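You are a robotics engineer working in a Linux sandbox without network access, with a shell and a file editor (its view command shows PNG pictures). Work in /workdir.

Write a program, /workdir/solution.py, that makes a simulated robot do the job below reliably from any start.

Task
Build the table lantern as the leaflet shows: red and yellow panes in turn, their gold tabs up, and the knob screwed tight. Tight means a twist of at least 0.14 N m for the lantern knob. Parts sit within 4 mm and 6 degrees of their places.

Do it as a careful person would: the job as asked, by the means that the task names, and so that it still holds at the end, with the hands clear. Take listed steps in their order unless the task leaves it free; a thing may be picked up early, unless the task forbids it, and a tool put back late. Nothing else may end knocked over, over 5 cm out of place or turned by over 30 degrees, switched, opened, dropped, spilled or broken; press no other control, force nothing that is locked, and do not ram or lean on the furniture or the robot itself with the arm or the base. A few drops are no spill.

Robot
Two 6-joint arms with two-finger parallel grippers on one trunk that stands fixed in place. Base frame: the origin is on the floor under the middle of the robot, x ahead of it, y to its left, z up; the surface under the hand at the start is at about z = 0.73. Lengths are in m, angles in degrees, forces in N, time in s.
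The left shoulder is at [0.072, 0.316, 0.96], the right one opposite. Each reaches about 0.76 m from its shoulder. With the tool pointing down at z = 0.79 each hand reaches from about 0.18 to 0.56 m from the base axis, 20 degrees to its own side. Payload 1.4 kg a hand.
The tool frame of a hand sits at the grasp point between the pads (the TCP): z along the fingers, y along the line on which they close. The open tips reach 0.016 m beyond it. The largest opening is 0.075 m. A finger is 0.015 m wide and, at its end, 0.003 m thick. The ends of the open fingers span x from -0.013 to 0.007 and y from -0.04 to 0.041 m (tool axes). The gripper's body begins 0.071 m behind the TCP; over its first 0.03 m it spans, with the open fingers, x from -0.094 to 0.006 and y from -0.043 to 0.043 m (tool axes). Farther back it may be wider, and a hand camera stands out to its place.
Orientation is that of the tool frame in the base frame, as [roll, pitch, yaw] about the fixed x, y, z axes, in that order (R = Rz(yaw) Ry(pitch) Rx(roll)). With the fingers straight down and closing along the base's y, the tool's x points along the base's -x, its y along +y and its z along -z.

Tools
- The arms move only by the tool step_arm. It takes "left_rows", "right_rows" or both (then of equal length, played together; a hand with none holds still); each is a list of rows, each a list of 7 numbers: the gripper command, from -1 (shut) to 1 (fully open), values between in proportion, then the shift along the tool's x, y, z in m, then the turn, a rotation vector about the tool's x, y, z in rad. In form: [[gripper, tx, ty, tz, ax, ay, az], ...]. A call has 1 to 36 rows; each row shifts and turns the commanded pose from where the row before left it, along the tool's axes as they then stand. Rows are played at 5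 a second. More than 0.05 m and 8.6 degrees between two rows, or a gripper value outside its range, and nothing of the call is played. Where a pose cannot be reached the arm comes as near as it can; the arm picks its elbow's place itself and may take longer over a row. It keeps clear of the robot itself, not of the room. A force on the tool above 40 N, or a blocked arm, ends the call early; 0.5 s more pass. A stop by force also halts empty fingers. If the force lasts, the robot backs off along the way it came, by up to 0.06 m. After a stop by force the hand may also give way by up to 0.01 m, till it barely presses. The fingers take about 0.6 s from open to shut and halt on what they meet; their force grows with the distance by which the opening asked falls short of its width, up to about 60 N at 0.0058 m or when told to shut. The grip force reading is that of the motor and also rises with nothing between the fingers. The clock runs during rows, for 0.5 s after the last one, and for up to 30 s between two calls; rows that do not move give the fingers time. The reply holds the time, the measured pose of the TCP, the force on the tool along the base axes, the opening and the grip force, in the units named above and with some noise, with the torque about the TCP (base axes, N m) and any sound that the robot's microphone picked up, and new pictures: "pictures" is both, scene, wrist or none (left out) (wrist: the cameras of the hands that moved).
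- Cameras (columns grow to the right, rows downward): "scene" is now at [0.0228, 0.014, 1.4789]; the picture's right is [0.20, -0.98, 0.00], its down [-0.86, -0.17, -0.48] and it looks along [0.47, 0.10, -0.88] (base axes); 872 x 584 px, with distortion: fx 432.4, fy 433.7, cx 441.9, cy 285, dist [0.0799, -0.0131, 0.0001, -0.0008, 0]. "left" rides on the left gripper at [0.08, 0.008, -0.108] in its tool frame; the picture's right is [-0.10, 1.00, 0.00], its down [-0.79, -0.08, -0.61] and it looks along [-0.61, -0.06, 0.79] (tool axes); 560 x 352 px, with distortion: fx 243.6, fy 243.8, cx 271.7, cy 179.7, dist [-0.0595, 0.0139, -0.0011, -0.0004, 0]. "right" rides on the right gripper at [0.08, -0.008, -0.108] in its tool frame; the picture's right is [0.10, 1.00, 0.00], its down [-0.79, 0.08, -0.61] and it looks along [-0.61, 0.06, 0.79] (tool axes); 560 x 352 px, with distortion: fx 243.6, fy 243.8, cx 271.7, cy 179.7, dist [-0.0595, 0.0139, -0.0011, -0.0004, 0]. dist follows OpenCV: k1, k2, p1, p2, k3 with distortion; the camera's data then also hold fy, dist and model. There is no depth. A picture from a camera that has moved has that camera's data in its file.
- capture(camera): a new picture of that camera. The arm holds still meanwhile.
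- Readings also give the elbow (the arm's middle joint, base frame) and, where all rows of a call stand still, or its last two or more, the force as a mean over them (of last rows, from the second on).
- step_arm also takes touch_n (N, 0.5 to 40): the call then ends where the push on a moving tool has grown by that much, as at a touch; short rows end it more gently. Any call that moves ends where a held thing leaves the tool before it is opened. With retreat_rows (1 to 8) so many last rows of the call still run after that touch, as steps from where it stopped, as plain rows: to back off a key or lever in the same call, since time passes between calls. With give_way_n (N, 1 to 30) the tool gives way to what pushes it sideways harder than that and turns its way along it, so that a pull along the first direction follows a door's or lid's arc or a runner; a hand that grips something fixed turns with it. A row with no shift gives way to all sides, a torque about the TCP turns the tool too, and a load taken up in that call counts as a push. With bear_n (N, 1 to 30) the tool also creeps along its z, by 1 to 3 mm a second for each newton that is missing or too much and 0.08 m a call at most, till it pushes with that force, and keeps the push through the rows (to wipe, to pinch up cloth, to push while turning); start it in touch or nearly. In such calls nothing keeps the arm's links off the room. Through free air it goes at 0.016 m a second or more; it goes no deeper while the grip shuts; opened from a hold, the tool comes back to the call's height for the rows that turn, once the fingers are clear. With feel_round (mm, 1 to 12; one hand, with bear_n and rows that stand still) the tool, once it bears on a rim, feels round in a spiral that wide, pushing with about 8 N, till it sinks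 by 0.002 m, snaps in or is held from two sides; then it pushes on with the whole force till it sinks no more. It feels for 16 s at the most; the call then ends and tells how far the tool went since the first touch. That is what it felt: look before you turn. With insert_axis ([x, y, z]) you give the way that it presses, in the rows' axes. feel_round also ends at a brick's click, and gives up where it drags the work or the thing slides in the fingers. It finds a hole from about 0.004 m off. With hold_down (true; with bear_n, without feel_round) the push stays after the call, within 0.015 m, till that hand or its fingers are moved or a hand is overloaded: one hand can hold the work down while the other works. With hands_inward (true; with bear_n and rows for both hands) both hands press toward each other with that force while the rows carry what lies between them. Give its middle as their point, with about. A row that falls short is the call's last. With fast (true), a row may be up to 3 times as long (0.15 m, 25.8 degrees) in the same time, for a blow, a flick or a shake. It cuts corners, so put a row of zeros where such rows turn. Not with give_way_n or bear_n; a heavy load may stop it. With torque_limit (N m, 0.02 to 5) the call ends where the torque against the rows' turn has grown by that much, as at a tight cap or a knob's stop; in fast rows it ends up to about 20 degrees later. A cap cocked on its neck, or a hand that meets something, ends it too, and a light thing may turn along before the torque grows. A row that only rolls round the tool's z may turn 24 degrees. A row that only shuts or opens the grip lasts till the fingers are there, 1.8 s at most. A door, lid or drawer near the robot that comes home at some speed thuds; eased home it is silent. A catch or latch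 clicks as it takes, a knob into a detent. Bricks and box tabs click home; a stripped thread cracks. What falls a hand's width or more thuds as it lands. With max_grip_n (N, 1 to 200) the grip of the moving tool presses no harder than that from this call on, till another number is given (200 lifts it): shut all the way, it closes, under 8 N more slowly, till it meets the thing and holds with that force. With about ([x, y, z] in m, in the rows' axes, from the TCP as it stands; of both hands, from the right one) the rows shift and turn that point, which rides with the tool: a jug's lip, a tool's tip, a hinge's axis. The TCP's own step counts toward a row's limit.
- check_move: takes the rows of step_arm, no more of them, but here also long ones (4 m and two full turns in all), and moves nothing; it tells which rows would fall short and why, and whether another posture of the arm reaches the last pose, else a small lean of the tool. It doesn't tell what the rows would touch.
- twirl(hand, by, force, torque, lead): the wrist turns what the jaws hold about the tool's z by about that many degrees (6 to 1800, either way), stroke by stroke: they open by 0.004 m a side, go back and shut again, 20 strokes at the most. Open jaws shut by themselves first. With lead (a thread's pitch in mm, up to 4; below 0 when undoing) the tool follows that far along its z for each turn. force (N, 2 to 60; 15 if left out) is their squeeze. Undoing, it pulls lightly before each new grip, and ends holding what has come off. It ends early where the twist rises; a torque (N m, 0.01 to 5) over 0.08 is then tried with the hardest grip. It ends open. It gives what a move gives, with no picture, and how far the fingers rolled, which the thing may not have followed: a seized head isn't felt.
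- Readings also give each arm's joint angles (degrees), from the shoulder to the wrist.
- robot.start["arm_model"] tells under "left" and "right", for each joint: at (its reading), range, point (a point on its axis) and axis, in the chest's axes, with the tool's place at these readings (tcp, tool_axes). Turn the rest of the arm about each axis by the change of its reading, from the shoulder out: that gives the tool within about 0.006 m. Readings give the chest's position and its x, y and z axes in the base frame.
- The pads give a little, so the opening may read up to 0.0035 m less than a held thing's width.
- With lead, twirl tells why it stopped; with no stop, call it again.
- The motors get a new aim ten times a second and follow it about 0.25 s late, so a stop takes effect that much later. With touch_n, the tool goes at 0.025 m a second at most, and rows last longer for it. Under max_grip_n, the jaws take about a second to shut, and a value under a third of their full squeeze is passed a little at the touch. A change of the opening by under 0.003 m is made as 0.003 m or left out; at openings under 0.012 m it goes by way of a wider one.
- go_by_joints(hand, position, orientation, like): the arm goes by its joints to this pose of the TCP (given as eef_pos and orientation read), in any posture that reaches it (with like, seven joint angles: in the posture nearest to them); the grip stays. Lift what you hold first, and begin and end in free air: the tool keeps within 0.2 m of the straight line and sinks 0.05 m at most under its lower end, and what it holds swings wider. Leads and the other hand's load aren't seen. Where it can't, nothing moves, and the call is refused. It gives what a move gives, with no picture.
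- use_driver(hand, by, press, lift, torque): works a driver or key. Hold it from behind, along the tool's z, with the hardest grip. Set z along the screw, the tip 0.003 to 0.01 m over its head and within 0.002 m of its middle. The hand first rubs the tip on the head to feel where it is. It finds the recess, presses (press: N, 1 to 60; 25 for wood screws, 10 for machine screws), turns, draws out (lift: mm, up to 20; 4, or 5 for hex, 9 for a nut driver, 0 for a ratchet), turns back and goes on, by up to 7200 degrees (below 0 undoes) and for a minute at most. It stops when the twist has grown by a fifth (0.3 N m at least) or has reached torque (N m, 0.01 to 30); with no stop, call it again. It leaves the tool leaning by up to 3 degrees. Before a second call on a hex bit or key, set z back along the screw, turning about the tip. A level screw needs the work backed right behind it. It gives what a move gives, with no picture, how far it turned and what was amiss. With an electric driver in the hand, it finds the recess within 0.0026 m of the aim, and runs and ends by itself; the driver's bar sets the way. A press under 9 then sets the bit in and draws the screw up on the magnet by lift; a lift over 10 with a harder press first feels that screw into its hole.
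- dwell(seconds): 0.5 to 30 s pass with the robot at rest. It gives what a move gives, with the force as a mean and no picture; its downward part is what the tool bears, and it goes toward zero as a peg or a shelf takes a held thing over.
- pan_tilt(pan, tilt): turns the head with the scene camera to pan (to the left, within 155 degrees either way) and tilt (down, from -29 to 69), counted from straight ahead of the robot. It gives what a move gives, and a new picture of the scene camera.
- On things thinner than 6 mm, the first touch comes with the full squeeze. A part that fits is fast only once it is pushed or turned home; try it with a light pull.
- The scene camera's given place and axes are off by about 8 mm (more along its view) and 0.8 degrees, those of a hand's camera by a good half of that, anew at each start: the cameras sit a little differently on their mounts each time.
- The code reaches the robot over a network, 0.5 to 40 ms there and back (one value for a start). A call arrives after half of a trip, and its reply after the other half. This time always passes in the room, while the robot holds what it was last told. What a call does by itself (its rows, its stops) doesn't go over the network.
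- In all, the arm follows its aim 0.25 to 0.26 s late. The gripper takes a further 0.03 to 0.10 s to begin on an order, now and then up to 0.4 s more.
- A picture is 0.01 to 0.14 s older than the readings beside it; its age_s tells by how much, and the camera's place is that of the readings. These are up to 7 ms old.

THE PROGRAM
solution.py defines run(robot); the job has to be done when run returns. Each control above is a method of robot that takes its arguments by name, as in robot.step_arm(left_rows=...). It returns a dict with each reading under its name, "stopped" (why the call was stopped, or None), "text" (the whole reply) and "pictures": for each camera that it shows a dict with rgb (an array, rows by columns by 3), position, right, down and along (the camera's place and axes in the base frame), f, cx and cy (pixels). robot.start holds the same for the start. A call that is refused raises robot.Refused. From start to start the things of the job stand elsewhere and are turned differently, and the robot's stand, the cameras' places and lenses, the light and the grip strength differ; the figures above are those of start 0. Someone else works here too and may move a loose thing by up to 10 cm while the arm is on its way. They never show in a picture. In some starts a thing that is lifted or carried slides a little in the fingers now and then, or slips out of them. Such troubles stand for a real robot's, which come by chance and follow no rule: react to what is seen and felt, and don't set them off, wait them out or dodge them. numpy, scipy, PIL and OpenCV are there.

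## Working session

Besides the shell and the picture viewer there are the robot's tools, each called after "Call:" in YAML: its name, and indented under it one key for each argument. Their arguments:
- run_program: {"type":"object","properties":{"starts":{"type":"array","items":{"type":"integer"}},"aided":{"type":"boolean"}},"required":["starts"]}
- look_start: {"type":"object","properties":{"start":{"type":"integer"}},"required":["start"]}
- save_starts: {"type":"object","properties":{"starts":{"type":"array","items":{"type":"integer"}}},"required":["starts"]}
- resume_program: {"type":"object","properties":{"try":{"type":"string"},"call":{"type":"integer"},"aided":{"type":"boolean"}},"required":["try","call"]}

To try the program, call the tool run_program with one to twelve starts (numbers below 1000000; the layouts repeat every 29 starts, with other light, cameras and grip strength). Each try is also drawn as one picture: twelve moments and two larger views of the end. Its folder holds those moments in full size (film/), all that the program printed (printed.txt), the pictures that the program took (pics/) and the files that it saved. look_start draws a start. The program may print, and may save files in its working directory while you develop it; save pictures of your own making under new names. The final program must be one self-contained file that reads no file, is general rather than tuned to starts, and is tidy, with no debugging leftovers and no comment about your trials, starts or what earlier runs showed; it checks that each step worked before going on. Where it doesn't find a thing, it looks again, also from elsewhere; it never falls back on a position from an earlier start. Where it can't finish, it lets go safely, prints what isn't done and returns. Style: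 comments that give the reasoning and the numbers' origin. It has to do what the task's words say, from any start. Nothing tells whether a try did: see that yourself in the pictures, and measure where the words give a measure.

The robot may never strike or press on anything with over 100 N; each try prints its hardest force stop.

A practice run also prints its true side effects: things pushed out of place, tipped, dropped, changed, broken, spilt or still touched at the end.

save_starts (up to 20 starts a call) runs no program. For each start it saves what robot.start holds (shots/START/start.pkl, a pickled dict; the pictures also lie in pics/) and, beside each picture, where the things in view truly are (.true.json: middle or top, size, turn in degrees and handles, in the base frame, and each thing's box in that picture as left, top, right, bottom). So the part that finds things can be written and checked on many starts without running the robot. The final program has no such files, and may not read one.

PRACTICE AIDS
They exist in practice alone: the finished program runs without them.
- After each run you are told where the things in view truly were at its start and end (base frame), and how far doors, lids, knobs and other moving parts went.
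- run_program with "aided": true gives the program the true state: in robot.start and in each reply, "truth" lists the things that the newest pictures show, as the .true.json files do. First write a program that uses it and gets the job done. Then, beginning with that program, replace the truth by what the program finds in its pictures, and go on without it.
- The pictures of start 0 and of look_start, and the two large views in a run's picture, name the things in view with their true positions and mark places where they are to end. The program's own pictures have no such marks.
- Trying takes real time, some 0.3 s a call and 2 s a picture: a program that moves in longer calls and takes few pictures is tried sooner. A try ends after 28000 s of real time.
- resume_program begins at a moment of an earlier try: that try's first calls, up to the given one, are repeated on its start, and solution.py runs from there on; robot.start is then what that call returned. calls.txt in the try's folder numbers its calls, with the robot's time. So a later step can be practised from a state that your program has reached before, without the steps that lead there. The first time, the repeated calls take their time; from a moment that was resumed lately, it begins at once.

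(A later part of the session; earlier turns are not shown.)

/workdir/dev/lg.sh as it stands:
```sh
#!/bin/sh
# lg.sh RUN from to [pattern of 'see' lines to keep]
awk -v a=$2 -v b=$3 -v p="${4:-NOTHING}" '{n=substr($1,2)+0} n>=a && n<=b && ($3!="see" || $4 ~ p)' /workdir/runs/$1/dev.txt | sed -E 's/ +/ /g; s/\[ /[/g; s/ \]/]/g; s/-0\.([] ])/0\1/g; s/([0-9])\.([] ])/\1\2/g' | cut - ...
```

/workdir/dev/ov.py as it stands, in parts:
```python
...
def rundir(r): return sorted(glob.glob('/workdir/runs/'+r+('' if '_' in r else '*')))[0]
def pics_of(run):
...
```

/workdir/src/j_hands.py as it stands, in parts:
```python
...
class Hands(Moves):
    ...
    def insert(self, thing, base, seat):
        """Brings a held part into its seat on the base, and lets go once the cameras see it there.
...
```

Call:
run_program:
  starts: [93,29,30,31,32,34,36,37,39,40,41,44]

```text
start 93: the program ran to its end; ended at 1457 s after 781 calls; force stops 0; side effects: none; picture: runs/034_start93/film.png
truly, at the start (base frame, m): lantern foot middle [0.354, 0.145, 0.75], turned -93.0 degrees; battery candle middle [0.341, -0.259, 0.777], turned -143.0 degrees; lantern post middle [0.188, 0.377, 0.82], turned 172.0 degrees; lantern post middle [0.242, 0.37, 0.82], turned 172.0 degrees; lantern post middle [0.297, 0.362, 0.82], turned 172.0 degrees; lantern post middle [0.18, 0.324, 0.82], turned 172.0 degrees; lantern post middle [0.235, 0.316, 0.82], turned 172.0 degrees; lantern post middle [0.289, 0.308, 0.82], turned 172.0 degrees; fish pane middle [0.196, 0.467, 0.82], turned -71.0 degrees; blossom pane middle [0.24, 0.483, 0.82], turned -71.0 degrees; fish pane middle [0.335, 0.516, 0.82], turned -71.0 degrees; blossom pane middle [0.29, 0.5, 0.82], turned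 -71.0 degrees; fish pane middle [0.382, 0.532, 0.82], turned -71.0 degrees; blossom pane middle [0.429, 0.548, 0.82], turned -71.0 degrees; crown frame middle [0.26, -0.11, 0.736], turned -170.0 degrees; lantern roof middle [0.618, -0.225, 0.779], turned 127.0 degrees
truly, at the end (base frame, m): lantern foot middle [0.354, 0.145, 0.75], turned -93.0 degrees; lantern post middle [0.283, 0.191, 0.827], turned 133.0 degrees; lantern post middle [0.35, 0.06, 0.827], turned 40.0 degrees; lantern post middle [0.278, 0.106, 0.827], turned 160.0 degrees; fish pane middle [0.315, 0.083, 0.832], turned 147.0 degrees; blossom pane middle [0.281, 0.148, 0.832], turned -93.0 degrees; crown frame middle [0.354, 0.145, 0.891], turned -93.0 degrees; lantern roof middle [0.354, 0.145, 0.938], turned 145.0 degrees; lantern knob middle [0.354, 0.145, 0.993], turned 108.0 degrees; pane rack middle [0.312, 0.508, 0.75], turned -71.0 degrees; post holder middle [0.238, 0.343, 0.746], turned -98.0 degrees
Trouble: the right arm fell short
The lantern is built and its knob is tight.

start 29: the program ran to its end; ended at 1283 s after 781 calls; force stops 0; side effects: none; picture: runs/034_start29/film.png
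truly, at the start (base frame, m): lantern foot middle [0.391, 0.089, 0.75], turned -84.0 degrees; battery candle middle [0.603, -0.191, 0.777], turned -112.0 degrees; lantern post middle [0.378, 0.34, 0.82], turned -180.0 degrees; lantern post middle [0.433, 0.34, 0.82], turned -180.0 degrees; lantern post middle [0.488, 0.34, 0.82], turned -180.0 degrees; lantern post middle [0.379, 0.286, 0.82], turned -180.0 degrees; lantern post middle [0.434, 0.286, 0.82], turned -180.0 degrees; lantern post middle [0.489, 0.287, 0.82], turned -180.0 degrees; fish pane middle [0.365, 0.531, 0.82], turned -116.0 degrees; blossom pane middle [0.407, 0.511, 0.82], turned -116.0 degrees; fish pane middle [0.497, 0.467, 0.82], turned -116.0 degrees; blossom pane middle [0.455, 0.488, 0.82], turned -116.0 degrees; fish pane middle [0.542, 0.445, 0.82], turned -116.0 degrees; blossom pane middle [0.587, 0.424, 0.82], turned -116.0 degrees; crown frame middle [0.366, -0.203, 0.736], turned -74.0 degrees; lantern roof middle [0.659, -0.37, 0.779], turned 109.0 degrees
truly, at the end (base frame, m): lantern foot middle [0.391, 0.089, 0.75], turned -84.0 degrees; lantern post middle [0.399, 0.004, 0.827], turned 140.0 degrees; lantern post middle [0.322, 0.039, 0.827], turned 140.0 degrees; lantern post middle [0.309, 0.13, 0.828], turned 134.0 degrees; lantern post middle [0.378, 0.179, 0.828], turned 160.0 degrees; blossom pane middle [0.36, 0.022, 0.832], turned 155.0 degrees; fish pane middle [0.318, 0.081, 0.832], turned -85.0 degrees; crown frame middle [0.392, 0.088, 0.891], turned -25.0 degrees; lantern roof middle [0.392, 0.088, 0.939], turned 153.0 degrees; lantern knob middle [0.392, 0.088, 0.993], turned -130.0 degrees; post holder middle [0.433, 0.313, 0.746], turned -90.0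 degrees; pane rack middle [0.476, 0.478, 0.75], turned -116.0 degrees
Trouble: the roof slipped out of the fingers
The lantern is built and its knob is tight.

start 30: the program ran to its end; ended at 1315 s after 769 calls; force stops 0; side effects: none; picture: runs/034_start30/film.png
truly, at the start (base frame, m): lantern foot middle [0.413, 0.037, 0.75], turned -176.0 degrees; battery candle middle [0.532, -0.124, 0.777], turned -70.0 degrees; lantern post middle [0.364, 0.253, 0.82], turned 176.0 degrees; lantern post middle [0.419, 0.249, 0.82], turned 176.0 degrees; lantern post middle [0.474, 0.245, 0.82], turned 176.0 degrees; lantern post middle [0.36, 0.199, 0.82], turned 176.0 degrees; lantern post middle [0.415, 0.195, 0.82], turned 176.0 degrees; lantern post middle [0.47, 0.191, 0.82], turned 176.0 degrees; fish pane middle [0.391, 0.371, 0.82], turned -87.0 degrees; blossom pane middle [0.438, 0.373, 0.82], turned -87.0 degrees; fish pane middle [0.538, 0.377, 0.82], turned -87.0 degrees; blossom pane middle [0.491, 0.375, 0.82], turned -87.0 degrees; fish pane middle [0.588, 0.379, 0.82], turned -87.0 degrees; blossom pane middle [0.638, 0.382, 0.82], turned -87.0 degrees; crown frame middle [0.297, -0.201, 0.736], turned -80.0 degrees; lantern roof middle [0.525, -0.309, 0.779], turned -82.0 degrees
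truly, at the end (base frame, m): lantern foot middle [0.413, 0.037, 0.75], turned -176.0 degrees; lantern post middle [0.376, -0.04, 0.827], turned 123.0 degrees; lantern post middle [0.328, 0.03, 0.827], turned 124.0 degrees; lantern post middle [0.365, 0.107, 0.827], turned 152.0 degrees; fish pane middle [0.352, -0.005, 0.832], turned 124.0 degrees; blossom pane middle [0.347, 0.069, 0.832], turned -117.0 degrees; crown frame middle [0.413, 0.037, 0.891], turned 64.0 degrees; lantern roof middle [0.413, 0.037, 0.938], turned -58.0 degrees; lantern knob middle [0.413, 0.037, 0.993], turned -137.0 degrees; post holder middle [0.417, 0.222, 0.746], turned -94.0 degrees; pane rack middle [0.515, 0.376, 0.75], turned -87.0 degrees
The lantern is built and its knob is tight.

start 31: the program ran to its end; ended at 1325 s after 776 calls; force stops 0; side effects: none; picture: runs/034_start31/film.png
truly, at the start (base frame, m): lantern foot middle [0.443, 0.037, 0.75], turned 86.0 degrees; battery candle middle [0.602, -0.032, 0.777], turned 11.0 degrees; lantern post middle [0.416, 0.273, 0.82], turned 176.0 degrees; lantern post middle [0.471, 0.269, 0.82], turned 176.0 degrees; lantern post middle [0.526, 0.266, 0.82], turned 176.0 degrees; lantern post middle [0.412, 0.219, 0.82], turned 176.0 degrees; lantern post middle [0.467, 0.216, 0.82], turned 176.0 degrees; lantern post middle [0.522, 0.212, 0.82], turned 176.0 degrees; fish pane middle [0.438, 0.407, 0.82], turned -101.0 degrees; blossom pane middle [0.484, 0.398, 0.82], turned -101.0 degrees; fish pane middle [0.582, 0.378, 0.82], turned -101.0 degrees; blossom pane middle [0.536, 0.388, 0.82], turned -101.0 degrees; fish pane middle [0.631, 0.369, 0.82], turned -101.0 degrees; blossom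 pane middle [0.68, 0.359, 0.82], turned -101.0 degrees; crown frame middle [0.36, -0.215, 0.736], turned -78.0 degrees; lantern roof middle [0.528, -0.325, 0.779], turned -111.0 degrees
truly, at the end (base frame, m): lantern foot middle [0.427, 0.061, 0.75], turned 109.0 degrees; lantern post middle [0.4, 0.142, 0.827], turned 154.0 degrees; lantern post middle [0.371, -0.003, 0.827], turned 139.0 degrees; lantern post middle [0.344, 0.077, 0.827], turned 155.0 degrees; fish pane middle [0.357, 0.038, 0.832], turned -72.0 degrees; blossom pane middle [0.371, 0.109, 0.832], turned -132.0 degrees; crown frame middle [0.427, 0.061, 0.891], turned -11.0 degrees; lantern roof middle [0.427, 0.061, 0.938], turned -73.0 degrees; lantern knob middle [0.427, 0.061, 0.993], turned -73.0 degrees
The lantern is built and its knob is tight.

start 32: the program ran to its end; ended at 1317 s after 743 calls; force stops 0; side effects: none; picture: runs/034_start32/film.png
truly, at the start (base frame, m): lantern foot middle [0.357, 0.025, 0.75], turned -89.0 degrees; battery candle middle [0.522, -0.155, 0.777], turned 117.0 degrees; lantern post middle [0.308, 0.234, 0.82], turned -180.0 degrees; lantern post middle [0.363, 0.234, 0.82], turned -180.0 degrees; lantern post middle [0.418, 0.234, 0.82], turned -180.0 degrees; lantern post middle [0.308, 0.18, 0.82], turned -180.0 degrees; lantern post middle [0.363, 0.18, 0.82], turned -180.0 degrees; lantern post middle [0.418, 0.18, 0.82], turned -180.0 degrees; fish pane middle [0.337, 0.453, 0.82], turned -111.0 degrees; blossom pane middle [0.381, 0.436, 0.82], turned -111.0 degrees; fish pane middle [0.475, 0.4, 0.82], turned -111.0 degrees; blossom pane middle [0.43, 0.417, 0.82], turned -111.0 degrees; fish pane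 middle [0.521, 0.382, 0.82], turned -111.0 degrees; blossom pane middle [0.568, 0.364, 0.82], turned -111.0 degrees; crown frame middle [0.306, -0.209, 0.736], turned -84.0 degrees; lantern roof middle [0.453, -0.398, 0.779], turned -68.0 degrees
truly, at the end (base frame, m): lantern foot middle [0.357, 0.025, 0.75], turned -89.0 degrees; lantern post middle [0.358, -0.06, 0.827], turned 84.0 degrees; lantern post middle [0.283, -0.018, 0.827], turned 134.0 degrees; lantern post middle [0.283, 0.067, 0.827], turned 150.0 degrees; blossom pane middle [0.32, -0.039, 0.832], turned 150.0 degrees; blossom pane middle [0.32, 0.089, 0.832], turned -150.0 degrees; fish pane middle [0.283, 0.024, 0.832], turned 90.0 degrees; crown frame middle [0.357, 0.025, 0.891], turned -150.0 degrees; lantern roof middle [0.357, 0.025, 0.938], turned -31.0 degrees; lantern knob middle [0.357, 0.025, 0.993], turned 164.0 degrees; pane rack middle [0.452, 0.409, 0.75], turned -111.0 degrees; post holder middle [0.363, 0.207, 0.746], turned -90.0 degrees
The lantern is built and its knob is tight.

start 34: the program ran to its end; ended at 1230 s after 726 calls; force stops 0; side effects: none; picture: runs/034_start34/film.png
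truly, at the start (base frame, m): lantern foot middle [0.375, 0.04, 0.75], turned -82.0 degrees; battery candle middle [0.536, -0.015, 0.777], turned -67.0 degrees; lantern post middle [0.266, 0.262, 0.82], turned 177.0 degrees; lantern post middle [0.321, 0.259, 0.82], turned 177.0 degrees; lantern post middle [0.375, 0.255, 0.82], turned 177.0 degrees; lantern post middle [0.262, 0.208, 0.82], turned 177.0 degrees; lantern post middle [0.317, 0.205, 0.82], turned 177.0 degrees; lantern post middle [0.372, 0.201, 0.82], turned 177.0 degrees; fish pane middle [0.259, 0.415, 0.82], turned -103.0 degrees; blossom pane middle [0.305, 0.405, 0.82], turned -103.0 degrees; fish pane middle [0.402, 0.382, 0.82], turned -103.0 degrees; blossom pane middle [0.356, 0.393, 0.82], turned -103.0 degrees; fish pane middle [0.451, 0.37, 0.82], turned -103.0 degrees; blossom pane middle [0.499, 0.359, 0.82], turned -103.0 degrees; crown frame middle [0.313, -0.282, 0.736], turned 111.0 degrees; lantern roof middle [0.573, -0.397, 0.779], turned 78.0 degrees
truly, at the end (base frame, m): lantern foot middle [0.375, 0.04, 0.75], turned -82.0 degrees; lantern post middle [0.364, 0.124, 0.827], turned 140.0 degrees; lantern post middle [0.308, -0.012, 0.827], turned 97.0 degrees; lantern post middle [0.297, 0.072, 0.827], turned 143.0 degrees; blossom pane middle [0.346, -0.028, 0.832], turned 157.0 degrees; fish pane middle [0.302, 0.03, 0.832], turned 97.0 degrees; blossom pane middle [0.331, 0.099, 0.832], turned -143.0 degrees; crown frame middle [0.375, 0.04, 0.891], turned 37.0 degrees; lantern roof middle [0.375, 0.04, 0.938], turned 156.0 degrees; lantern knob middle [0.375, 0.04, 0.993], turned -64.0 degrees; pane rack middle [0.379, 0.387, 0.75], turned -103.0 degrees; post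 holder middle [0.319, 0.232, 0.746], turned -93.0 degrees
The lantern is built and its knob is tight.

start 36: the simulator could not run this start; take another

start 37: the program ran to its end; ended at 1403 s after 818 calls; force stops 0; side effects: none; picture: runs/034_start37/film.png
truly, at the start (base frame, m): lantern foot middle [0.47, 0.096, 0.75], turned -83.0 degrees; battery candle middle [0.627, 0.125, 0.777], turned -52.0 degrees; lantern post middle [0.408, 0.322, 0.82], turned 177.0 degrees; lantern post middle [0.463, 0.318, 0.82], turned 177.0 degrees; lantern post middle [0.518, 0.315, 0.82], turned 177.0 degrees; lantern post middle [0.405, 0.268, 0.82], turned 177.0 degrees; lantern post middle [0.46, 0.265, 0.82], turned 177.0 degrees; lantern post middle [0.515, 0.261, 0.82], turned 177.0 degrees; fish pane middle [0.37, 0.425, 0.82], turned -84.0 degrees; blossom pane middle [0.417, 0.43, 0.82], turned -84.0 degrees; fish pane middle [0.517, 0.44, 0.82], turned -84.0 degrees; blossom pane middle [0.469, 0.435, 0.82], turned -84.0 degrees; fish pane middle [0.566, 0.445, 0.82], turned -84.0 degrees; blossom pane middle [0.616, 0.45, 0.82], turned -84.0 degrees; crown frame middle [0.443, -0.195, 0.736], turned -98.0 degrees; lantern roof middle [0.716, -0.336, 0.779], turned -138.0 degrees
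truly, at the end (base frame, m): lantern foot middle [0.445, 0.085, 0.75], turned -95.0 degrees; lantern post middle [0.376, 0.134, 0.827], turned 142.0 degrees; lantern post middle [0.438, 0.0, 0.827], turned 142.0 degrees; lantern post middle [0.368, 0.05, 0.827], turned 143.0 degrees; blossom pane middle [0.402, 0.025, 0.832], turned 144.0 degrees; fish pane middle [0.372, 0.093, 0.832], turned -96.0 degrees; crown frame middle [0.445, 0.085, 0.891], turned -95.0 degrees; lantern roof middle [0.445, 0.085, 0.938], turned -97.0 degrees; lantern knob middle [0.445, 0.085, 0.993], turned -120.0 degrees; pane rack middle [0.493, 0.438, 0.75], turned -84.0 degrees; post holder middle [0.461, 0.292, 0.746], turned -94.0 degrees
Trouble: the crown slipped out of the fingers
Trouble: the pane slipped out of the fingers
Trouble: the knob slipped out of the fingers
The lantern is built and its knob is tight.

start 39: the program ran to its end; ended at 1370 s after 832 calls; force stops 0; side effects: none; picture: runs/034_start39/film.png
truly, at the start (base frame, m): lantern foot middle [0.411, 0.085, 0.75], turned -95.0 degrees; battery candle middle [0.593, 0.191, 0.777], turned -85.0 degrees; lantern post middle [0.338, 0.33, 0.82], turned 175.0 degrees; lantern post middle [0.393, 0.325, 0.82], turned 175.0 degrees; lantern post middle [0.448, 0.321, 0.82], turned 175.0 degrees; lantern post middle [0.334, 0.276, 0.82], turned 175.0 degrees; lantern post middle [0.388, 0.272, 0.82], turned 175.0 degrees; lantern post middle [0.443, 0.267, 0.82], turned 175.0 degrees; fish pane middle [0.396, 0.434, 0.82], turned -74.0 degrees; blossom pane middle [0.441, 0.447, 0.82], turned -74.0 degrees; fish pane middle [0.538, 0.474, 0.82], turned -74.0 degrees; blossom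 pane middle [0.492, 0.461, 0.82], turned -74.0 degrees; fish pane middle [0.586, 0.487, 0.82], turned -74.0 degrees; blossom pane middle [0.634, 0.501, 0.82], turned -74.0 degrees; crown frame middle [0.375, -0.177, 0.736], turned -87.0 degrees; lantern roof middle [0.556, -0.308, 0.779], turned -106.0 degrees
truly, at the end (base frame, m): lantern foot middle [0.411, 0.085, 0.75], turned -95.0 degrees; lantern post middle [0.342, 0.134, 0.827], turned 129.0 degrees; lantern post middle [0.404, 0.0, 0.827], turned 130.0 degrees; lantern post middle [0.334, 0.049, 0.827], turned 129.0 degrees; blossom pane middle [0.369, 0.025, 0.832], turned 144.0 degrees; fish pane middle [0.338, 0.092, 0.832], turned -96.0 degrees; crown frame middle [0.412, 0.085, 0.891], turned -36.0 degrees; lantern roof middle [0.412, 0.085, 0.938], turned -37.0 degrees; lantern knob middle [0.412, 0.085, 0.993], turned -144.0 degrees; post holder middle [0.39, 0.299, 0.746], turned -95.0 degrees
Trouble: the crown slipped out of the fingers
The lantern is built and its knob is tight.

start 40: the program ran to its end; ended at 1339 s after 765 calls; force stops 0; side effects: none; picture: runs/034_start40/film.png
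truly, at the start (base frame, m): lantern foot middle [0.316, 0.022, 0.75], turned -176.0 degrees; battery candle middle [0.332, -0.5, 0.777], turned -171.0 degrees; lantern post middle [0.317, 0.233, 0.82], turned 177.0 degrees; lantern post middle [0.372, 0.231, 0.82], turned 177.0 degrees; lantern post middle [0.427, 0.228, 0.82], turned 177.0 degrees; lantern post middle [0.315, 0.179, 0.82], turned 177.0 degrees; lantern post middle [0.37, 0.177, 0.82], turned 177.0 degrees; lantern post middle [0.425, 0.174, 0.82], turned 177.0 degrees; fish pane middle [0.268, 0.391, 0.82], turned -97.0 degrees; blossom pane middle [0.315, 0.385, 0.82], turned -97.0 degrees; fish pane middle [0.415, 0.372, 0.82], turned -97.0 degrees; blossom pane middle [0.368, 0.378, 0.82], turned -97.0 degrees; fish pane middle [0.464, 0.366, 0.82], turned -97.0 degrees; blossom pane middle [0.514, 0.359, 0.82], turned -97.0 degrees; crown frame middle [0.385, -0.258, 0.736], turned -92.0 degrees; lantern roof middle [0.532, -0.406, 0.779], turned -66.0 degrees
truly, at the end (base frame, m): lantern foot middle [0.316, 0.022, 0.75], turned -176.0 degrees; lantern post middle [0.279, -0.055, 0.827], turned 137.0 degrees; lantern post middle [0.231, 0.015, 0.827], turned 123.0 degrees; lantern post middle [0.268, 0.092, 0.827], turned 122.0 degrees; fish pane middle [0.254, -0.018, 0.832], turned 123.0 degrees; blossom pane middle [0.249, 0.053, 0.832], turned -117.0 degrees; lantern roof middle [0.316, 0.022, 0.938], turned 2.0 degrees; lantern knob middle [0.316, 0.022, 0.993], turned -129.0 degrees; pane rack middle [0.391, 0.375, 0.75], turned -97.0 degrees
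Trouble: the pane slipped out of the fingers
The lantern is built and its knob is tight.

start 41: the program ran to its end; ended at 1291 s after 747 calls; force stops 0; side effects: none; picture: runs/034_start41/film.png
truly, at the start (base frame, m): lantern foot middle [0.378, -0.012, 0.75], turned -80.0 degrees; battery candle middle [0.537, -0.04, 0.777], turned 16.0 degrees; lantern post middle [0.346, 0.22, 0.82], turned 175.0 degrees; lantern post middle [0.401, 0.216, 0.82], turned 175.0 degrees; lantern post middle [0.456, 0.211, 0.82], turned 175.0 degrees; lantern post middle [0.342, 0.166, 0.82], turned 175.0 degrees; lantern post middle [0.397, 0.162, 0.82], turned 175.0 degrees; lantern post middle [0.451, 0.157, 0.82], turned 175.0 degrees; fish pane middle [0.266, 0.312, 0.82], turned -92.0 degrees; blossom pane middle [0.312, 0.31, 0.82], turned -92.0 degrees; fish pane middle [0.412, 0.306, 0.82], turned -92.0 degrees; blossom pane middle [0.365, 0.308, 0.82], turned -92.0 degrees; fish pane middle [0.462, 0.304, 0.82], turned -92.0 degrees; blossom pane middle [0.512, 0.303, 0.82], turned -92.0 degrees; crown frame middle [0.391, -0.275, 0.736], turned -107.0 degrees; lantern roof middle [0.65, -0.296, 0.779], turned -89.0 degrees
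truly, at the end (base frame, m): lantern foot middle [0.378, -0.012, 0.75], turned -80.0 degrees; lantern post middle [0.363, 0.072, 0.827], turned 161.0 degrees; lantern post middle [0.313, -0.066, 0.827], turned 129.0 degrees; lantern post middle [0.298, 0.017, 0.827], turned 148.0 degrees; blossom pane middle [0.305, -0.025, 0.832], turned 99.0 degrees; fish pane middle [0.331, 0.045, 0.832], turned -141.0 degrees; crown frame middle [0.378, -0.012, 0.891], turned -20.0 degrees; lantern roof middle [0.378, -0.012, 0.938], turned -22.0 degrees; lantern knob middle [0.378, -0.012, 0.993], turned -112.0 degrees; pane rack middle [0.388, 0.307, 0.75], turned -92.0 degrees
The lantern is built and its knob is tight.

start 44: the program ran to its end; ended at 1256 s after 748 calls; force stops 0; side effects: none; picture: runs/034_start44/film.png
truly, at the start (base frame, m): lantern foot middle [0.352, 0.12, 0.75], turned -173.0 degrees; battery candle middle [0.601, -0.071, 0.777], turned 124.0 degrees; lantern post middle [0.365, 0.322, 0.82], turned 180.0 degrees; lantern post middle [0.42, 0.322, 0.82], turned 180.0 degrees; lantern post middle [0.475, 0.322, 0.82], turned 180.0 degrees; lantern post middle [0.365, 0.268, 0.82], turned 180.0 degrees; lantern post middle [0.42, 0.268, 0.82], turned 180.0 degrees; lantern post middle [0.475, 0.268, 0.82], turned 180.0 degrees; fish pane middle [0.416, 0.42, 0.82], turned -62.0 degrees; blossom pane middle [0.458, 0.442, 0.82], turned -62.0 degrees; fish pane middle [0.546, 0.489, 0.82], turned -62.0 degrees; blossom pane middle [0.505, 0.467, 0.82], turned -62.0 degrees; fish pane middle [0.59, 0.512, 0.82], turned -62.0 degrees; blossom pane middle [0.635, 0.536, 0.82], turned -62.0 degrees; crown frame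 middle [0.362, -0.128, 0.736], turned -82.0 degrees; lantern roof middle [0.632, -0.327, 0.779], turned 109.0 degrees
truly, at the end (base frame, m): lantern foot middle [0.352, 0.12, 0.75], turned -173.0 degrees; lantern post middle [0.319, 0.042, 0.827], turned 120.0 degrees; lantern post middle [0.268, 0.11, 0.827], turned 83.0 degrees; lantern post middle [0.301, 0.188, 0.827], turned -143.0 degrees; blossom pane middle [0.294, 0.075, 0.832], turned -53.0 degrees; fish pane middle [0.284, 0.148, 0.832], turned -113.0 degrees; crown frame middle [0.352, 0.12, 0.891], turned 7.0 degrees; lantern roof middle [0.352, 0.12, 0.938], turned -175.0 degrees; lantern knob middle [0.352, 0.12, 0.993], turned -128.0 degrees; post holder middle [0.42, 0.295, 0.746], turned -90.0 degrees; pane rack middle [0.525, 0.478, 0.75], turned -62.0 degrees
The lantern is built and its knob is tight.
```

View /workdir/runs/034_start29/film.png

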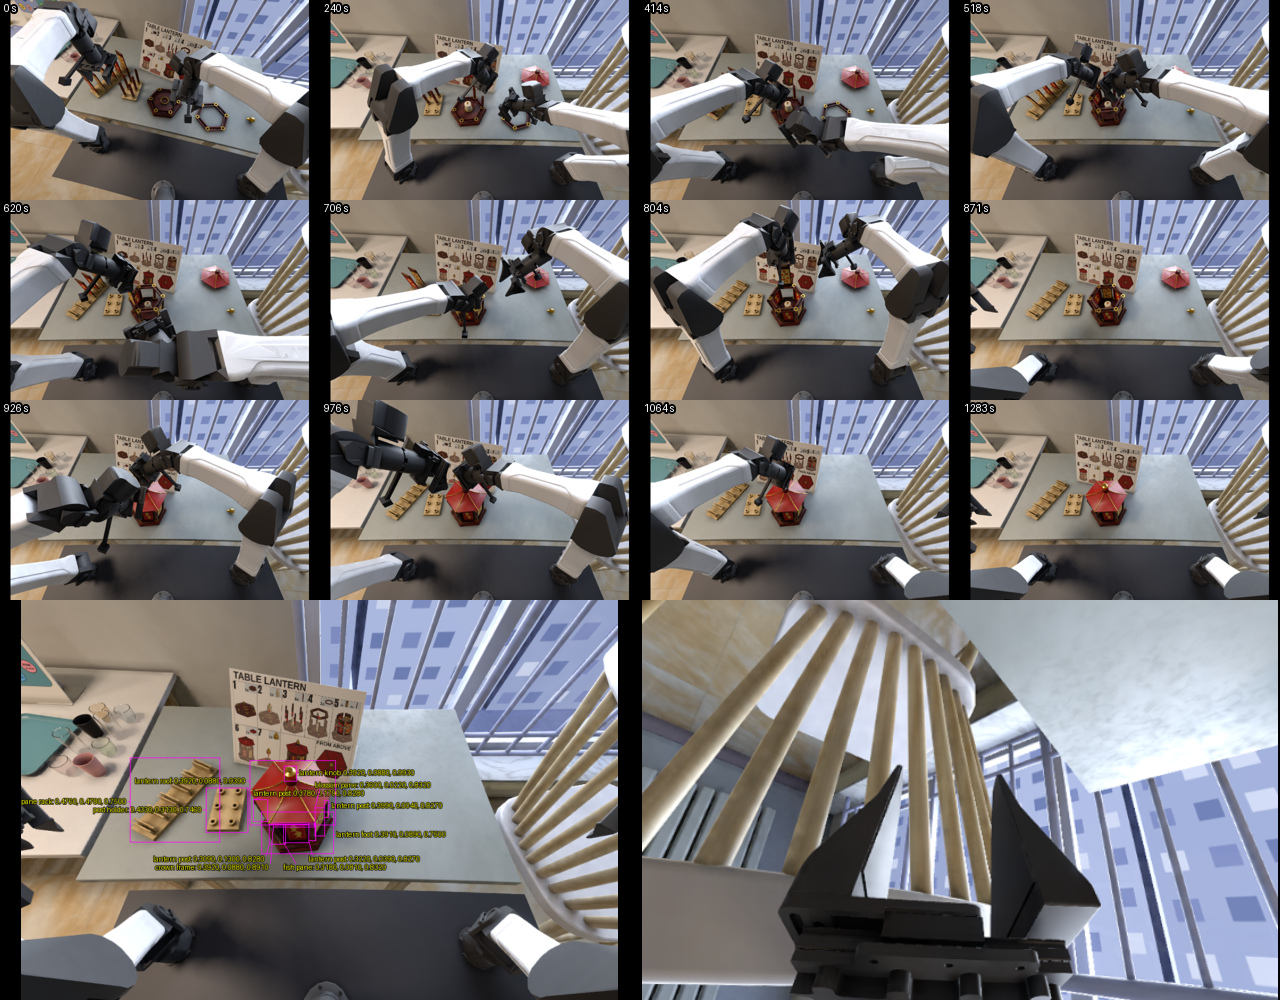

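```bash
cd /workdir; rm -rf src_v7; cp -r src src_v7; export OMP_NUM_THREADS=1 OPENBLAS_NUM_THREADS=1; ls runs/034_start29 runs/034_start29/film; cat runs/034_start29/printed.txt; ls -d runs/034*; python3 dev/st.py 034_start29 | cut -c1-800; grep -n "TROUBLE\|SOUND\|STOPPED\|REFUSED" runs/034_start29/dev.txt | cut -c1-220
```

```text
runs/034_start29:
calls.txt
cps.pkl
dev.txt
ev.pkl
film
film.png
log.pkl
obs.pkl
pics
printed.txt
solution.py

runs/034_start29/film:
00_0s.png
01_240s.png
02_414s.png
03_518s.png
04_620s.png
05_706s.png
06_804s.png
07_871s.png
08_926s.png
09_976s.png
10_1064s.png
11_1283s.png
Trouble: the roof slipped out of the fingers
The lantern is built and its knob is tight.
runs/034_start29
runs/034_start30
runs/034_start31
runs/034_start32
runs/034_start34
runs/034_start37
runs/034_start39
runs/034_start40
runs/034_start41
runs/034_start44
runs/034_start93
034_start29 caR@33+ poL@66+2 poL@101+1 poL@135+2 poL@171+ poL@202+3 poL@238+ crR@272+ paL5@304+1 paL5@341+1 paL60@378+1 paL60@415+ paL60@451-+4 paL60@498+3 <537 take the roof slipped out of the fingers> roR@556+2 knR@597+9 [screw@624] t6.3/0.06 t6.2/0.09 t5.8/0.07 t5.5/0.06 t5.2/0.05 t4.9/0.10 t4.7/0.07 t4.3/0.09 t4.0/0.08 t3.6/0.05 t3.5/0.04 t3.1/0.08 t2.7/-0.03 t2.3/0.10 t2.0/0.08 t1.6/0.06 t1.4/0.07 t0.7/0.43 END real 2475 s, cpu 232 s sim 1284
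1071:[537 854s]    STOPPED step_arm stopped in row 7 (right hand): the held thing left the tool; the commanded pose is now the measured one
1072:[537 854s] TROUBLE in take the roof slipped out of the fingers
```

```bash
cd /workdir && W=190 dev/lg.sh 034_start29 262 284 'crown'; echo ....; W=190 dev/lg.sh 034_start29 440 476 'crown|pane'
```

```text
[262 422s] < watch True q [-39 -37 111 67 -7 -8] d 0.38
[262 422s] > take crown plan(right w22)
[265 429s] see crown True r#265 0.85/1830 d [0.2 0.2 0 0 0 0] 
[266 430s] line to [317.7 -163.5 773.1] miss [-0.8 -0.3 -0.1 0 -0.1 0] F [0 1 2] w 0.0 gap 45.0
[267 430s] see crown True r#267 0.81/1835 d [0 0 0 0 0 0] 
[268 432s] line to [317.7 -163.4 748.2] miss [-0.7 -0.1 -0.6 -0.1 0 0.1] F [1 0 2] w 0.0 gap 45.0
[268 432s] settle [0.7 0.1 0.6] -> [0.7 0.1 0.6] max 0.7 in 0
[270 435s] shut 60 gap 20.9
[271 438s] line to [317.1 -163.5 797.6] miss [-0.9 -0.2 -0.2 0 0.1 0] F [0 0 -4] w 0.8 gap 20.9
[272 445s] > insert crown foot [0 0 155] yaw 60.0 tilt 0.0
[275 445s] see crown True l#273 0.93/855 r#274 0.84/1671 s#275 0.87/132 d [0.1 -0.1 -0.3 -0.1 0.2 -0.1] 
[276 448s] line to [327.1 69.3 919.3] miss [-0.6 -1 2.5 -0.1 0.1 0.1] F [4 4 2] w 0.8 gap 20.9
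[279 448s] see crown True l#277 0.95/855 r#278 0.86/1666 s#279 0.84/115 d [0 0 0 0 0 0] 
[279 448s] settle [-0.2 0.4 -3.4] -> [-0.2 0.4 -3.4] max 0.4 in 0
[279 448s] > sink crown foot [0 0 155] yaw 60.0 tilt 0.0
[281 453s] line to [326.8 68.9 905.3] miss [0.4 -0.3 -0.4 -0.1 0.1 0] F [1 1 0] w 0.8 gap 20.9
[282 454s] line to [326.8 68.9 900.7] miss [-0.1 -0.4 1.5 -0.1 0.1 0] F [3 4 3] w 0.8 gap 20.9
[282 454s] < sink True rel [-0.3 -0.2 -0.1 0 0.1 0]
....
[440 704s] see pane0 True s#440 0.83/169 d [0 0 0 0 0 0] 
[440 704s] see pane1 True s#440 0.89/72 d [0 0 0 0 0 0] 
[440 704s] > watch right [443.1 18.7 921.6] 0.4363 2.202 [] []
[441 710s] < watch True q [26 -7 116 26 -27 -22] d 0.28
[441 710s] > take pane1 plan(left w60)
[443 717s] see pane1 True l#443 0.83/486 d [-0.3 -0.6 0 0.2 0.3 0.1] 
[444 718s] line to [548.2 437.9 921.4] miss [0.8 0.1 1.3 0 -0.3 -0.2] F [0 0 2] w 0.0 gap 72.4
[445 718s] see pane1 True l#445 0.80/552 d [-0.1 -0.3 0 0 0.1 0.1] 
[446 720s] line to [548.5 437.7 896.4] miss [-1.2 -0.3 -2.1 -0.1 0.1 0.1] F [-2 0 2] w 0.0 gap 72.4
[447 721s] settle [1.2 0.3 2.1] -> [0.3 -0.5 1] max 0.5 in 1
[449 724s] shut 20 gap 59.4
[450 727s] line to [548.6 438.2 935.3] miss [-0.2 -0.2 0.8 0.1 -0.3 0] F [4 2 -3] w 0.3 gap 59.4
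[451 736s] > insert pane1 crown [0 -73.6 -129] yaw -0.0 tilt 0.0
[454 736s] see crown True r#452 0.83/1065 s#454 0.82/1078 d [-0.1 0 0 0 0 -0.1] 
[454 736s] see pane1 True r#452 0.66/672 l#453 0.83/622 s#454 0.60/250 r#452 0.69/672 l#453 0.86/627 s#454 0.60/250 d [-1.1 0.7 0.2 0.1 0.2 0.1] 
[455 739s] line to [440 23.2 1052.6] miss [0.4 -0.3 1.1 -0.1 -0.3 0] F [6 -2 2] w 0.3 gap 59.4
[458 739s] see crown True r#456 0.80/1072 s#458 0.83/1167 d [0 0 0 0 0 0] 
[458 739s] see pane1 True r#456 0.37/671 l#457 0.87/627 s#458 0.61/230 r#456 0.63/657 l#457 0.69/652 s#458 0.48/217 d [0.1 -0.5 0.3 -0.1 0 0] 
[459 742s] settle [-1.6 1.1 -2.2] -> [-0.6 0.4 -1.5] max 0.7 in 1
[459 742s] > sink pane1 crown [0 -73.6 -129] yaw -0.0 tilt 0.0
[461 744s] line to [440.7 22.8 1038.6] miss [0.6 -0.4 5.4 -0.4 -0.7 0.1] F [4 -2 4] w 0.3 gap 59.4
[462 747s] line to [440.7 22.8 1031.4] miss [7.5 -6.3 10.8 -1.9 -2.3 -0.2] F [2 -2 6] w 0.3 gap 59.4
[462 747s] < sink False rel [3.8 -16.8 135.7 -2.9 -0.7 -0.3]
[463 748s] line to [439.9 23.3 1052.5] miss [0.3 -0.8 -3.3 0 0.3 -0.1] F [-8 6 -6] w 0.3 gap 59.4
[466 748s] see crown True r#464 0.82/1069 s#466 0.81/1167 d [0.1 -0.1 0 0 0 0] 
[466 748s] see pane1 True r#464 0.70/670 l#465 0.87/630 s#466 0.69/230 r#464 0.71/666 l#465 0.88/630 s#466 0.65/230 d [0.2 0.2 0.4 -0.1 -0.1 0.4] 
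[469 752s] settle [-1.5 1.9 -1.1] -> [-0.5 0.7 -0.1] max 0.8 in 3
[469 752s] > sink pane1 crown [0 -73.6 -129] yaw -0.0 tilt 0.0
[471 756s] line to [441 22.5 1035.2] miss [0.3 -0.5 -0.8 0 0.1 0] F [5 -3 2] w 0.3 gap 59.4
[472 758s] line to [441 22.5 1008.1] miss [0.4 0.1 -0.1 0 0.1 0.1] F [5 -3 1] w 0.3 gap 59.4
[473 761s] line to [441 22.5 968] miss [0.6 0.5 -0.2 0 0 0.2] F [0 0 2] w 0.3 gap 59.4
[474 763s] line to [441 22.5 927.7] miss [0.8 -0.5 -0.3 0 -0.1 0.2] F [0 0 2] w 0.3 gap 59.4
[475 765s] line to [441 22.5 921.4] miss [-0.5 -0.4 -0.8 -0.1 0 -0.1] F [0 1 2] w 0.3 gap 59.4
[476 766s] line to [441 22.5 914.6] miss [-0.1 -0.3 -0.4 -0.1 0 0] F [1 0 2] w 0.3 gap 59.4
```

```bash
cd /workdir && export OMP_NUM_THREADS=1 OPENBLAS_NUM_THREADS=1 && grep -n "capture" runs/034_start29/calls.txt | sed -n '1,3p' ; python3 - <<'E'
import sys; sys.path.insert(0,'/workdir/dev')
from ov import *
P=pics_of(rundir('034_start29'))
print([(n,os.path.basename(f).split('_')[1][0]) for n,(f,p) in sorted(P.items()) if 255<n<320 or 435<n<520])
E
```

```text
7:7 49.7 s capture
10:10 60.6 s capture
14:14 73.7 s capture
[(257, 'r'), (258, 'l'), (259, 's'), (260, 's'), (265, 'r'), (267, 'r'), (273, 'l'), (274, 'r'), (275, 's'), (277, 'l'), (278, 'r'), (279, 's'), (283, 'l'), (284, 'r'), (285, 's'), (289, 'l'), (290, 'r'), (291, 's'), (292, 's'), (297, 'l'), (299, 'l'), (305, 'r'), (306, 'l'), (307, 's'), (309, 'r'), (310, 'l'), (311, 's'), (437, 'r'), (438, 'l'), (439, 's'), (440, 's'), (443, 'l'), (445, 'l'), (452, 'r'), (453, 'l'), (454, 's'), (456, 'r'), (457, 'l'), (458, 's'), (464, 'r'), (465, 'l'), (466, 's'), (478, 'r'), (479, 'l'), (480, 's'), (484, 'r'), (485, 'l'), (486, 's'), (487, 's'), (490, 'l'), (492, 'l'), (499, 'r'), (500, 'l'), (501, 's'), (503, 'r'), (504, 'l'), (505, 's'),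 (517, 'r'), (518, 'l'), (519, 's')]
```

```bash
cd /workdir && export OMP_NUM_THREADS=1 OPENBLAS_NUM_THREADS=1 && RAW=1 S=1.15 C=3 python3 dev/ov.py 034_start29 273 277 278 283 289 290 305 452 517
```

```text
(no output)
```

View /workdir/view/ov.png

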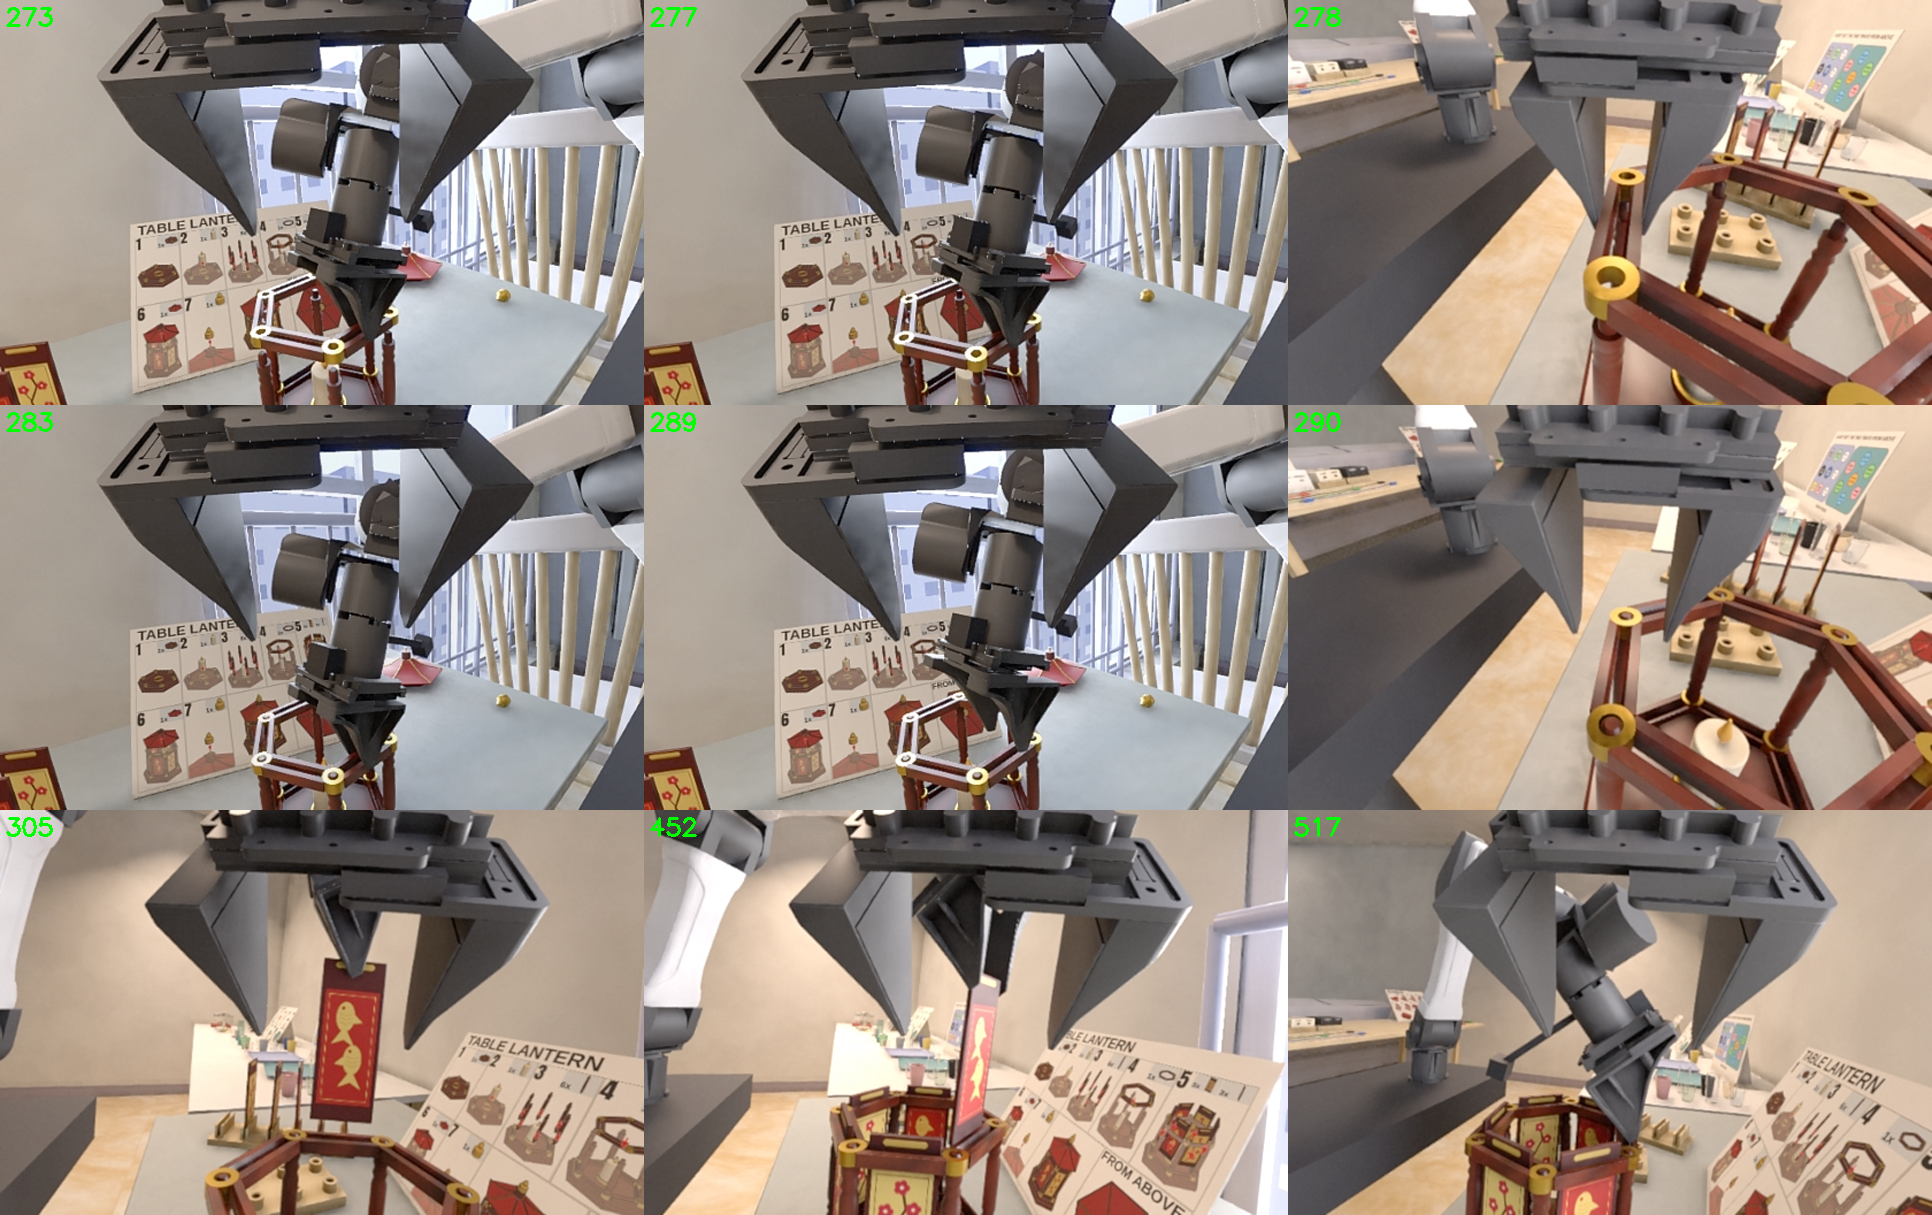

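```bash
cd /workdir && export OMP_NUM_THREADS=1 OPENBLAS_NUM_THREADS=1 && W=170 dev/lg.sh 034_start29 550 640 'crown|roof' | grep -v "watch\|park" | cut -c1-170 | head -90
```

```text
[550 886s] see roof True r#550 0.68/975 r#550 0.70/964 d [0 0.2 0 0 0 -0.1] 
[551 888s] line to [656.2 -384.9 814.7] miss [0.1 -0.9 -1.2 0 0 0] F [0 -1 1] w 0.0 gap 50.0
[551 888s] settle [-0.1 0.9 1.2] -> [-0.1 0.9 1.2] max 0.9 in 0
[553 890s] shut 60 gap 28.8
[554 894s] line to [655.1 -385.9 863.1] miss [0.9 -0.3 1.8 -0.1 -0.2 -0.1] F [-1 0 -4] w 2.5 gap 28.8
[556 906s] > insert roof crown [0 0 4] yaw 0.0 tilt 0.0
[559 906s] see crown True l#557 0.87/697 s#559 0.61/224 d [0 0 0 0 0 0] 
[559 906s] see roof True l#557 0.85/1089 r#558 0.65/1007 s#559 0.81/346 l#557 0.78/1087 r#558 0.63/1004 s#559 0.79/346 d [0.4 0.7 -1.1 -0.2 0 0] 
[560 909s] line to [397.5 70.3 991.1] miss [-1 -0.5 3.2 0.1 0.1 0.1] F [7 7 2] w 2.5 gap 28.8
[563 909s] see crown True l#561 0.84/635 s#563 0.65/197 l#561 0.84/634 s#563 0.66/205 d [0 0 0 0 0 0] 
[563 909s] see roof True l#561 0.85/1097 r#562 0.63/1005 s#563 0.77/335 l#561 0.77/1103 r#562 0.63/1002 s#563 0.77/337 d [0.2 0.1 -0.1 -0.1 0 0] 
[565 912s] settle [0 -0.3 -4.3] -> [0.7 0.7 0.9] max 1.1 in 2
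[565 912s] > sink roof crown [0 0 4] yaw 0.0 tilt 0.0
[568 917s] line to [397.7 70.3 972.8] miss [-0.4 -0.5 2 0 0.2 0.1] F [4 4 -1] w 2.5 gap 28.8
[569 918s] line to [397.7 70.3 971.1] miss [-0.3 -0.1 0.4 0 0.1 0] F [0 0 1] w 2.5 gap 28.8
[569 918s] < sink True rel [-0.4 0.2 -1.1 0.1 0 0]
[572 918s] see crown True l#570 0.78/401 s#572 0.78/39 l#570 0.83/379 s#572 0.78/39 d [0 0 0 0 0 0] 
[572 918s] see roof True l#570 0.84/1129 r#571 0.63/1006 s#572 0.76/312 l#570 0.83/1137 r#571 0.62/1006 s#572 0.76/313 d [0.1 0 -0.1 0 0 0] 
[572 918s] > let_go right
[575 924s] line to [397.7 69.8 1001.9] miss [0.4 0.7 -0.3 0.3 -0.2 0.1] F [0 1 -2] w 0.0 gap 49.7
[576 926s] line to [398.1 70.5 1031.6] miss [0.5 0.7 -0.8 0.1 -0.1 -0.1] F [-4 -4 -3] w 0.0 gap 49.7
[579 926s] see crown True l#577 0.79/392 s#579 0.78/39 l#577 0.75/333 s#579 0.78/39 d [0 0 0 0 0 0] 
[579 926s] see roof True l#577 0.86/1240 r#578 0.76/807 s#579 0.66/484 l#577 0.86/1240 r#578 0.75/802 s#579 0.67/483 d [0.3 0.5 -0.1 0.1 0 0.4] 
[579 926s] < insert None rel [0.5 0.2 -0.1 0.1 -0.1 0.4]
[579 926s] CHECKPOINT 579 cpu 208
[579 926s] > add_one [knob]
[580 926s] > peer [398.1 -416.9 744]
[583 938s] > find . right knob
[583 938s] < find True [399 -437.3 744] yaw 102.5 tilt 90.0
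[584 942s] > take knob plan(right w28)
[589 954s] line to [398.6 -420.5 775.1] miss [1 -0.5 0.8 0.3 -0.4 -0.1] F [-3 -1 2] w 0.0 gap 49.7
[591 957s] line to [398.7 -420.6 750.1] miss [2.7 0.5 0.1 0.4 -0.4 0.1] F [-2 -1 2] w 0.0 gap 49.7
[593 958s] settle [-2.8 -0.5 -0.1] -> [0.2 -0.1 1.2] max 0.2 in 2
[595 961s] shut 30 gap 27.0
[596 964s] line to [397.9 -420.5 788.9] miss [-1.1 -0.4 -0.9 0 0.3 0] F [2 1 -3] w 0.3 gap 27.0
[597 972s] > insert knob roof [0 0 92] yaw -165.0 tilt 0.0
[600 972s] see crown True s#600 0.77/56 d [0 0 0 0 0 0] 
[600 972s] see roof True l#598 0.93/146 r#599 0.82/187 d [-0.2 0 -0.4 0 0 0] 
[601 976s] line to [397.5 74 1008.2] miss [0.4 -1.3 -0.5 -0.4 0.2 -0.1] F [5 3 0] w 0.3 gap 27.0
[604 976s] see crown True s#604 0.80/56 d [0 0 0 0 0 0] 
[604 976s] see roof True l#602 0.92/122 r#603 0.91/183 d [0 0 -0.1 0 0 0] 
[613 986s] settle [-1.2 1.2 -0.9] -> [0.7 -0.1 -0.1] max 0.7 in 9
[613 986s] > sink knob roof [0 0 92] yaw -165.0 tilt 0.0
[615 989s] line to [397.8 74.2 995.2] miss [0.3 -0.2 2.1 0.1 -0.1 0] F [4 4 1] w 0.3 gap 27.0
[615 989s] < sink True rel [0 0.4 0.6 0 0.1 0]
[618 989s] see crown True s#618 0.54/56 d [0 0 0 0 0 0] 
[618 989s] see roof True l#616 0.59/101 r#617 0.89/164 l#616 0.96/99 r#617 0.86/159 d [1.1 0.5 0 0 0 0] 
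[618 989s] > let_go right
[621 994s] line to [398 73.4 1026.7] miss [-0.2 0.3 -0.5 0.1 -0.1 0.1] F [-2 -2 -3] w 0.0 gap 50.0
[624 994s] see crown True s#624 0.68/67 s#624 0.29/29 d [0 0 0 0 0 0] 
[624 994s] see roof True l#622 0.96/111 r#623 0.77/140 s#624 1.00/20 d [-0.1 0.1 0 0 0 0] 
[624 994s] < insert None rel [0 0 0.7 0.1 -0.1 0]
[624 994s] CHECKPOINT 624 cpu 221
[624 994s] > screw
[630 1010s] see crown True s#630 0.69/59 d [0 0 0 0 0 0] 
[630 1010s] see roof True l#629 0.88/145 s#630 0.91/71 d [-0.2 0 0 0 0 0] 
[631 1013s] line to [397.8 81 999.2] miss [-0.2 0.6 1.1 -0.1 -0.1 -0.4] F [4 0 2] w 0.0 gap 51.1
[633 1016s] see roof True l#633 0.76/142 l#633 0.81/142 d [0 0 0 0 0 0] 
[633 1016s] settle [0.7 1 0.9] -> [0.7 1 0.9] max 1.0 in 0
[633 1016s] > turn left . False
[634 1019s] shut 20 gap 26.6
[636 1024s] < turn at 18 proud 6.3 gap 26.6 twist 0.06 idle 0.10 tight False
[640 1030s] see roof True l#640 0.71/143 l#640 0.80/146 d [-0.6 -0.2 0 0 0 0.3] 
[640 1030s] settle [-0.8 -0.4 -0.2] -> [-0.8 -0.4 -0.2] max 0.8 in 0
[640 1030s] > turn left . False
```

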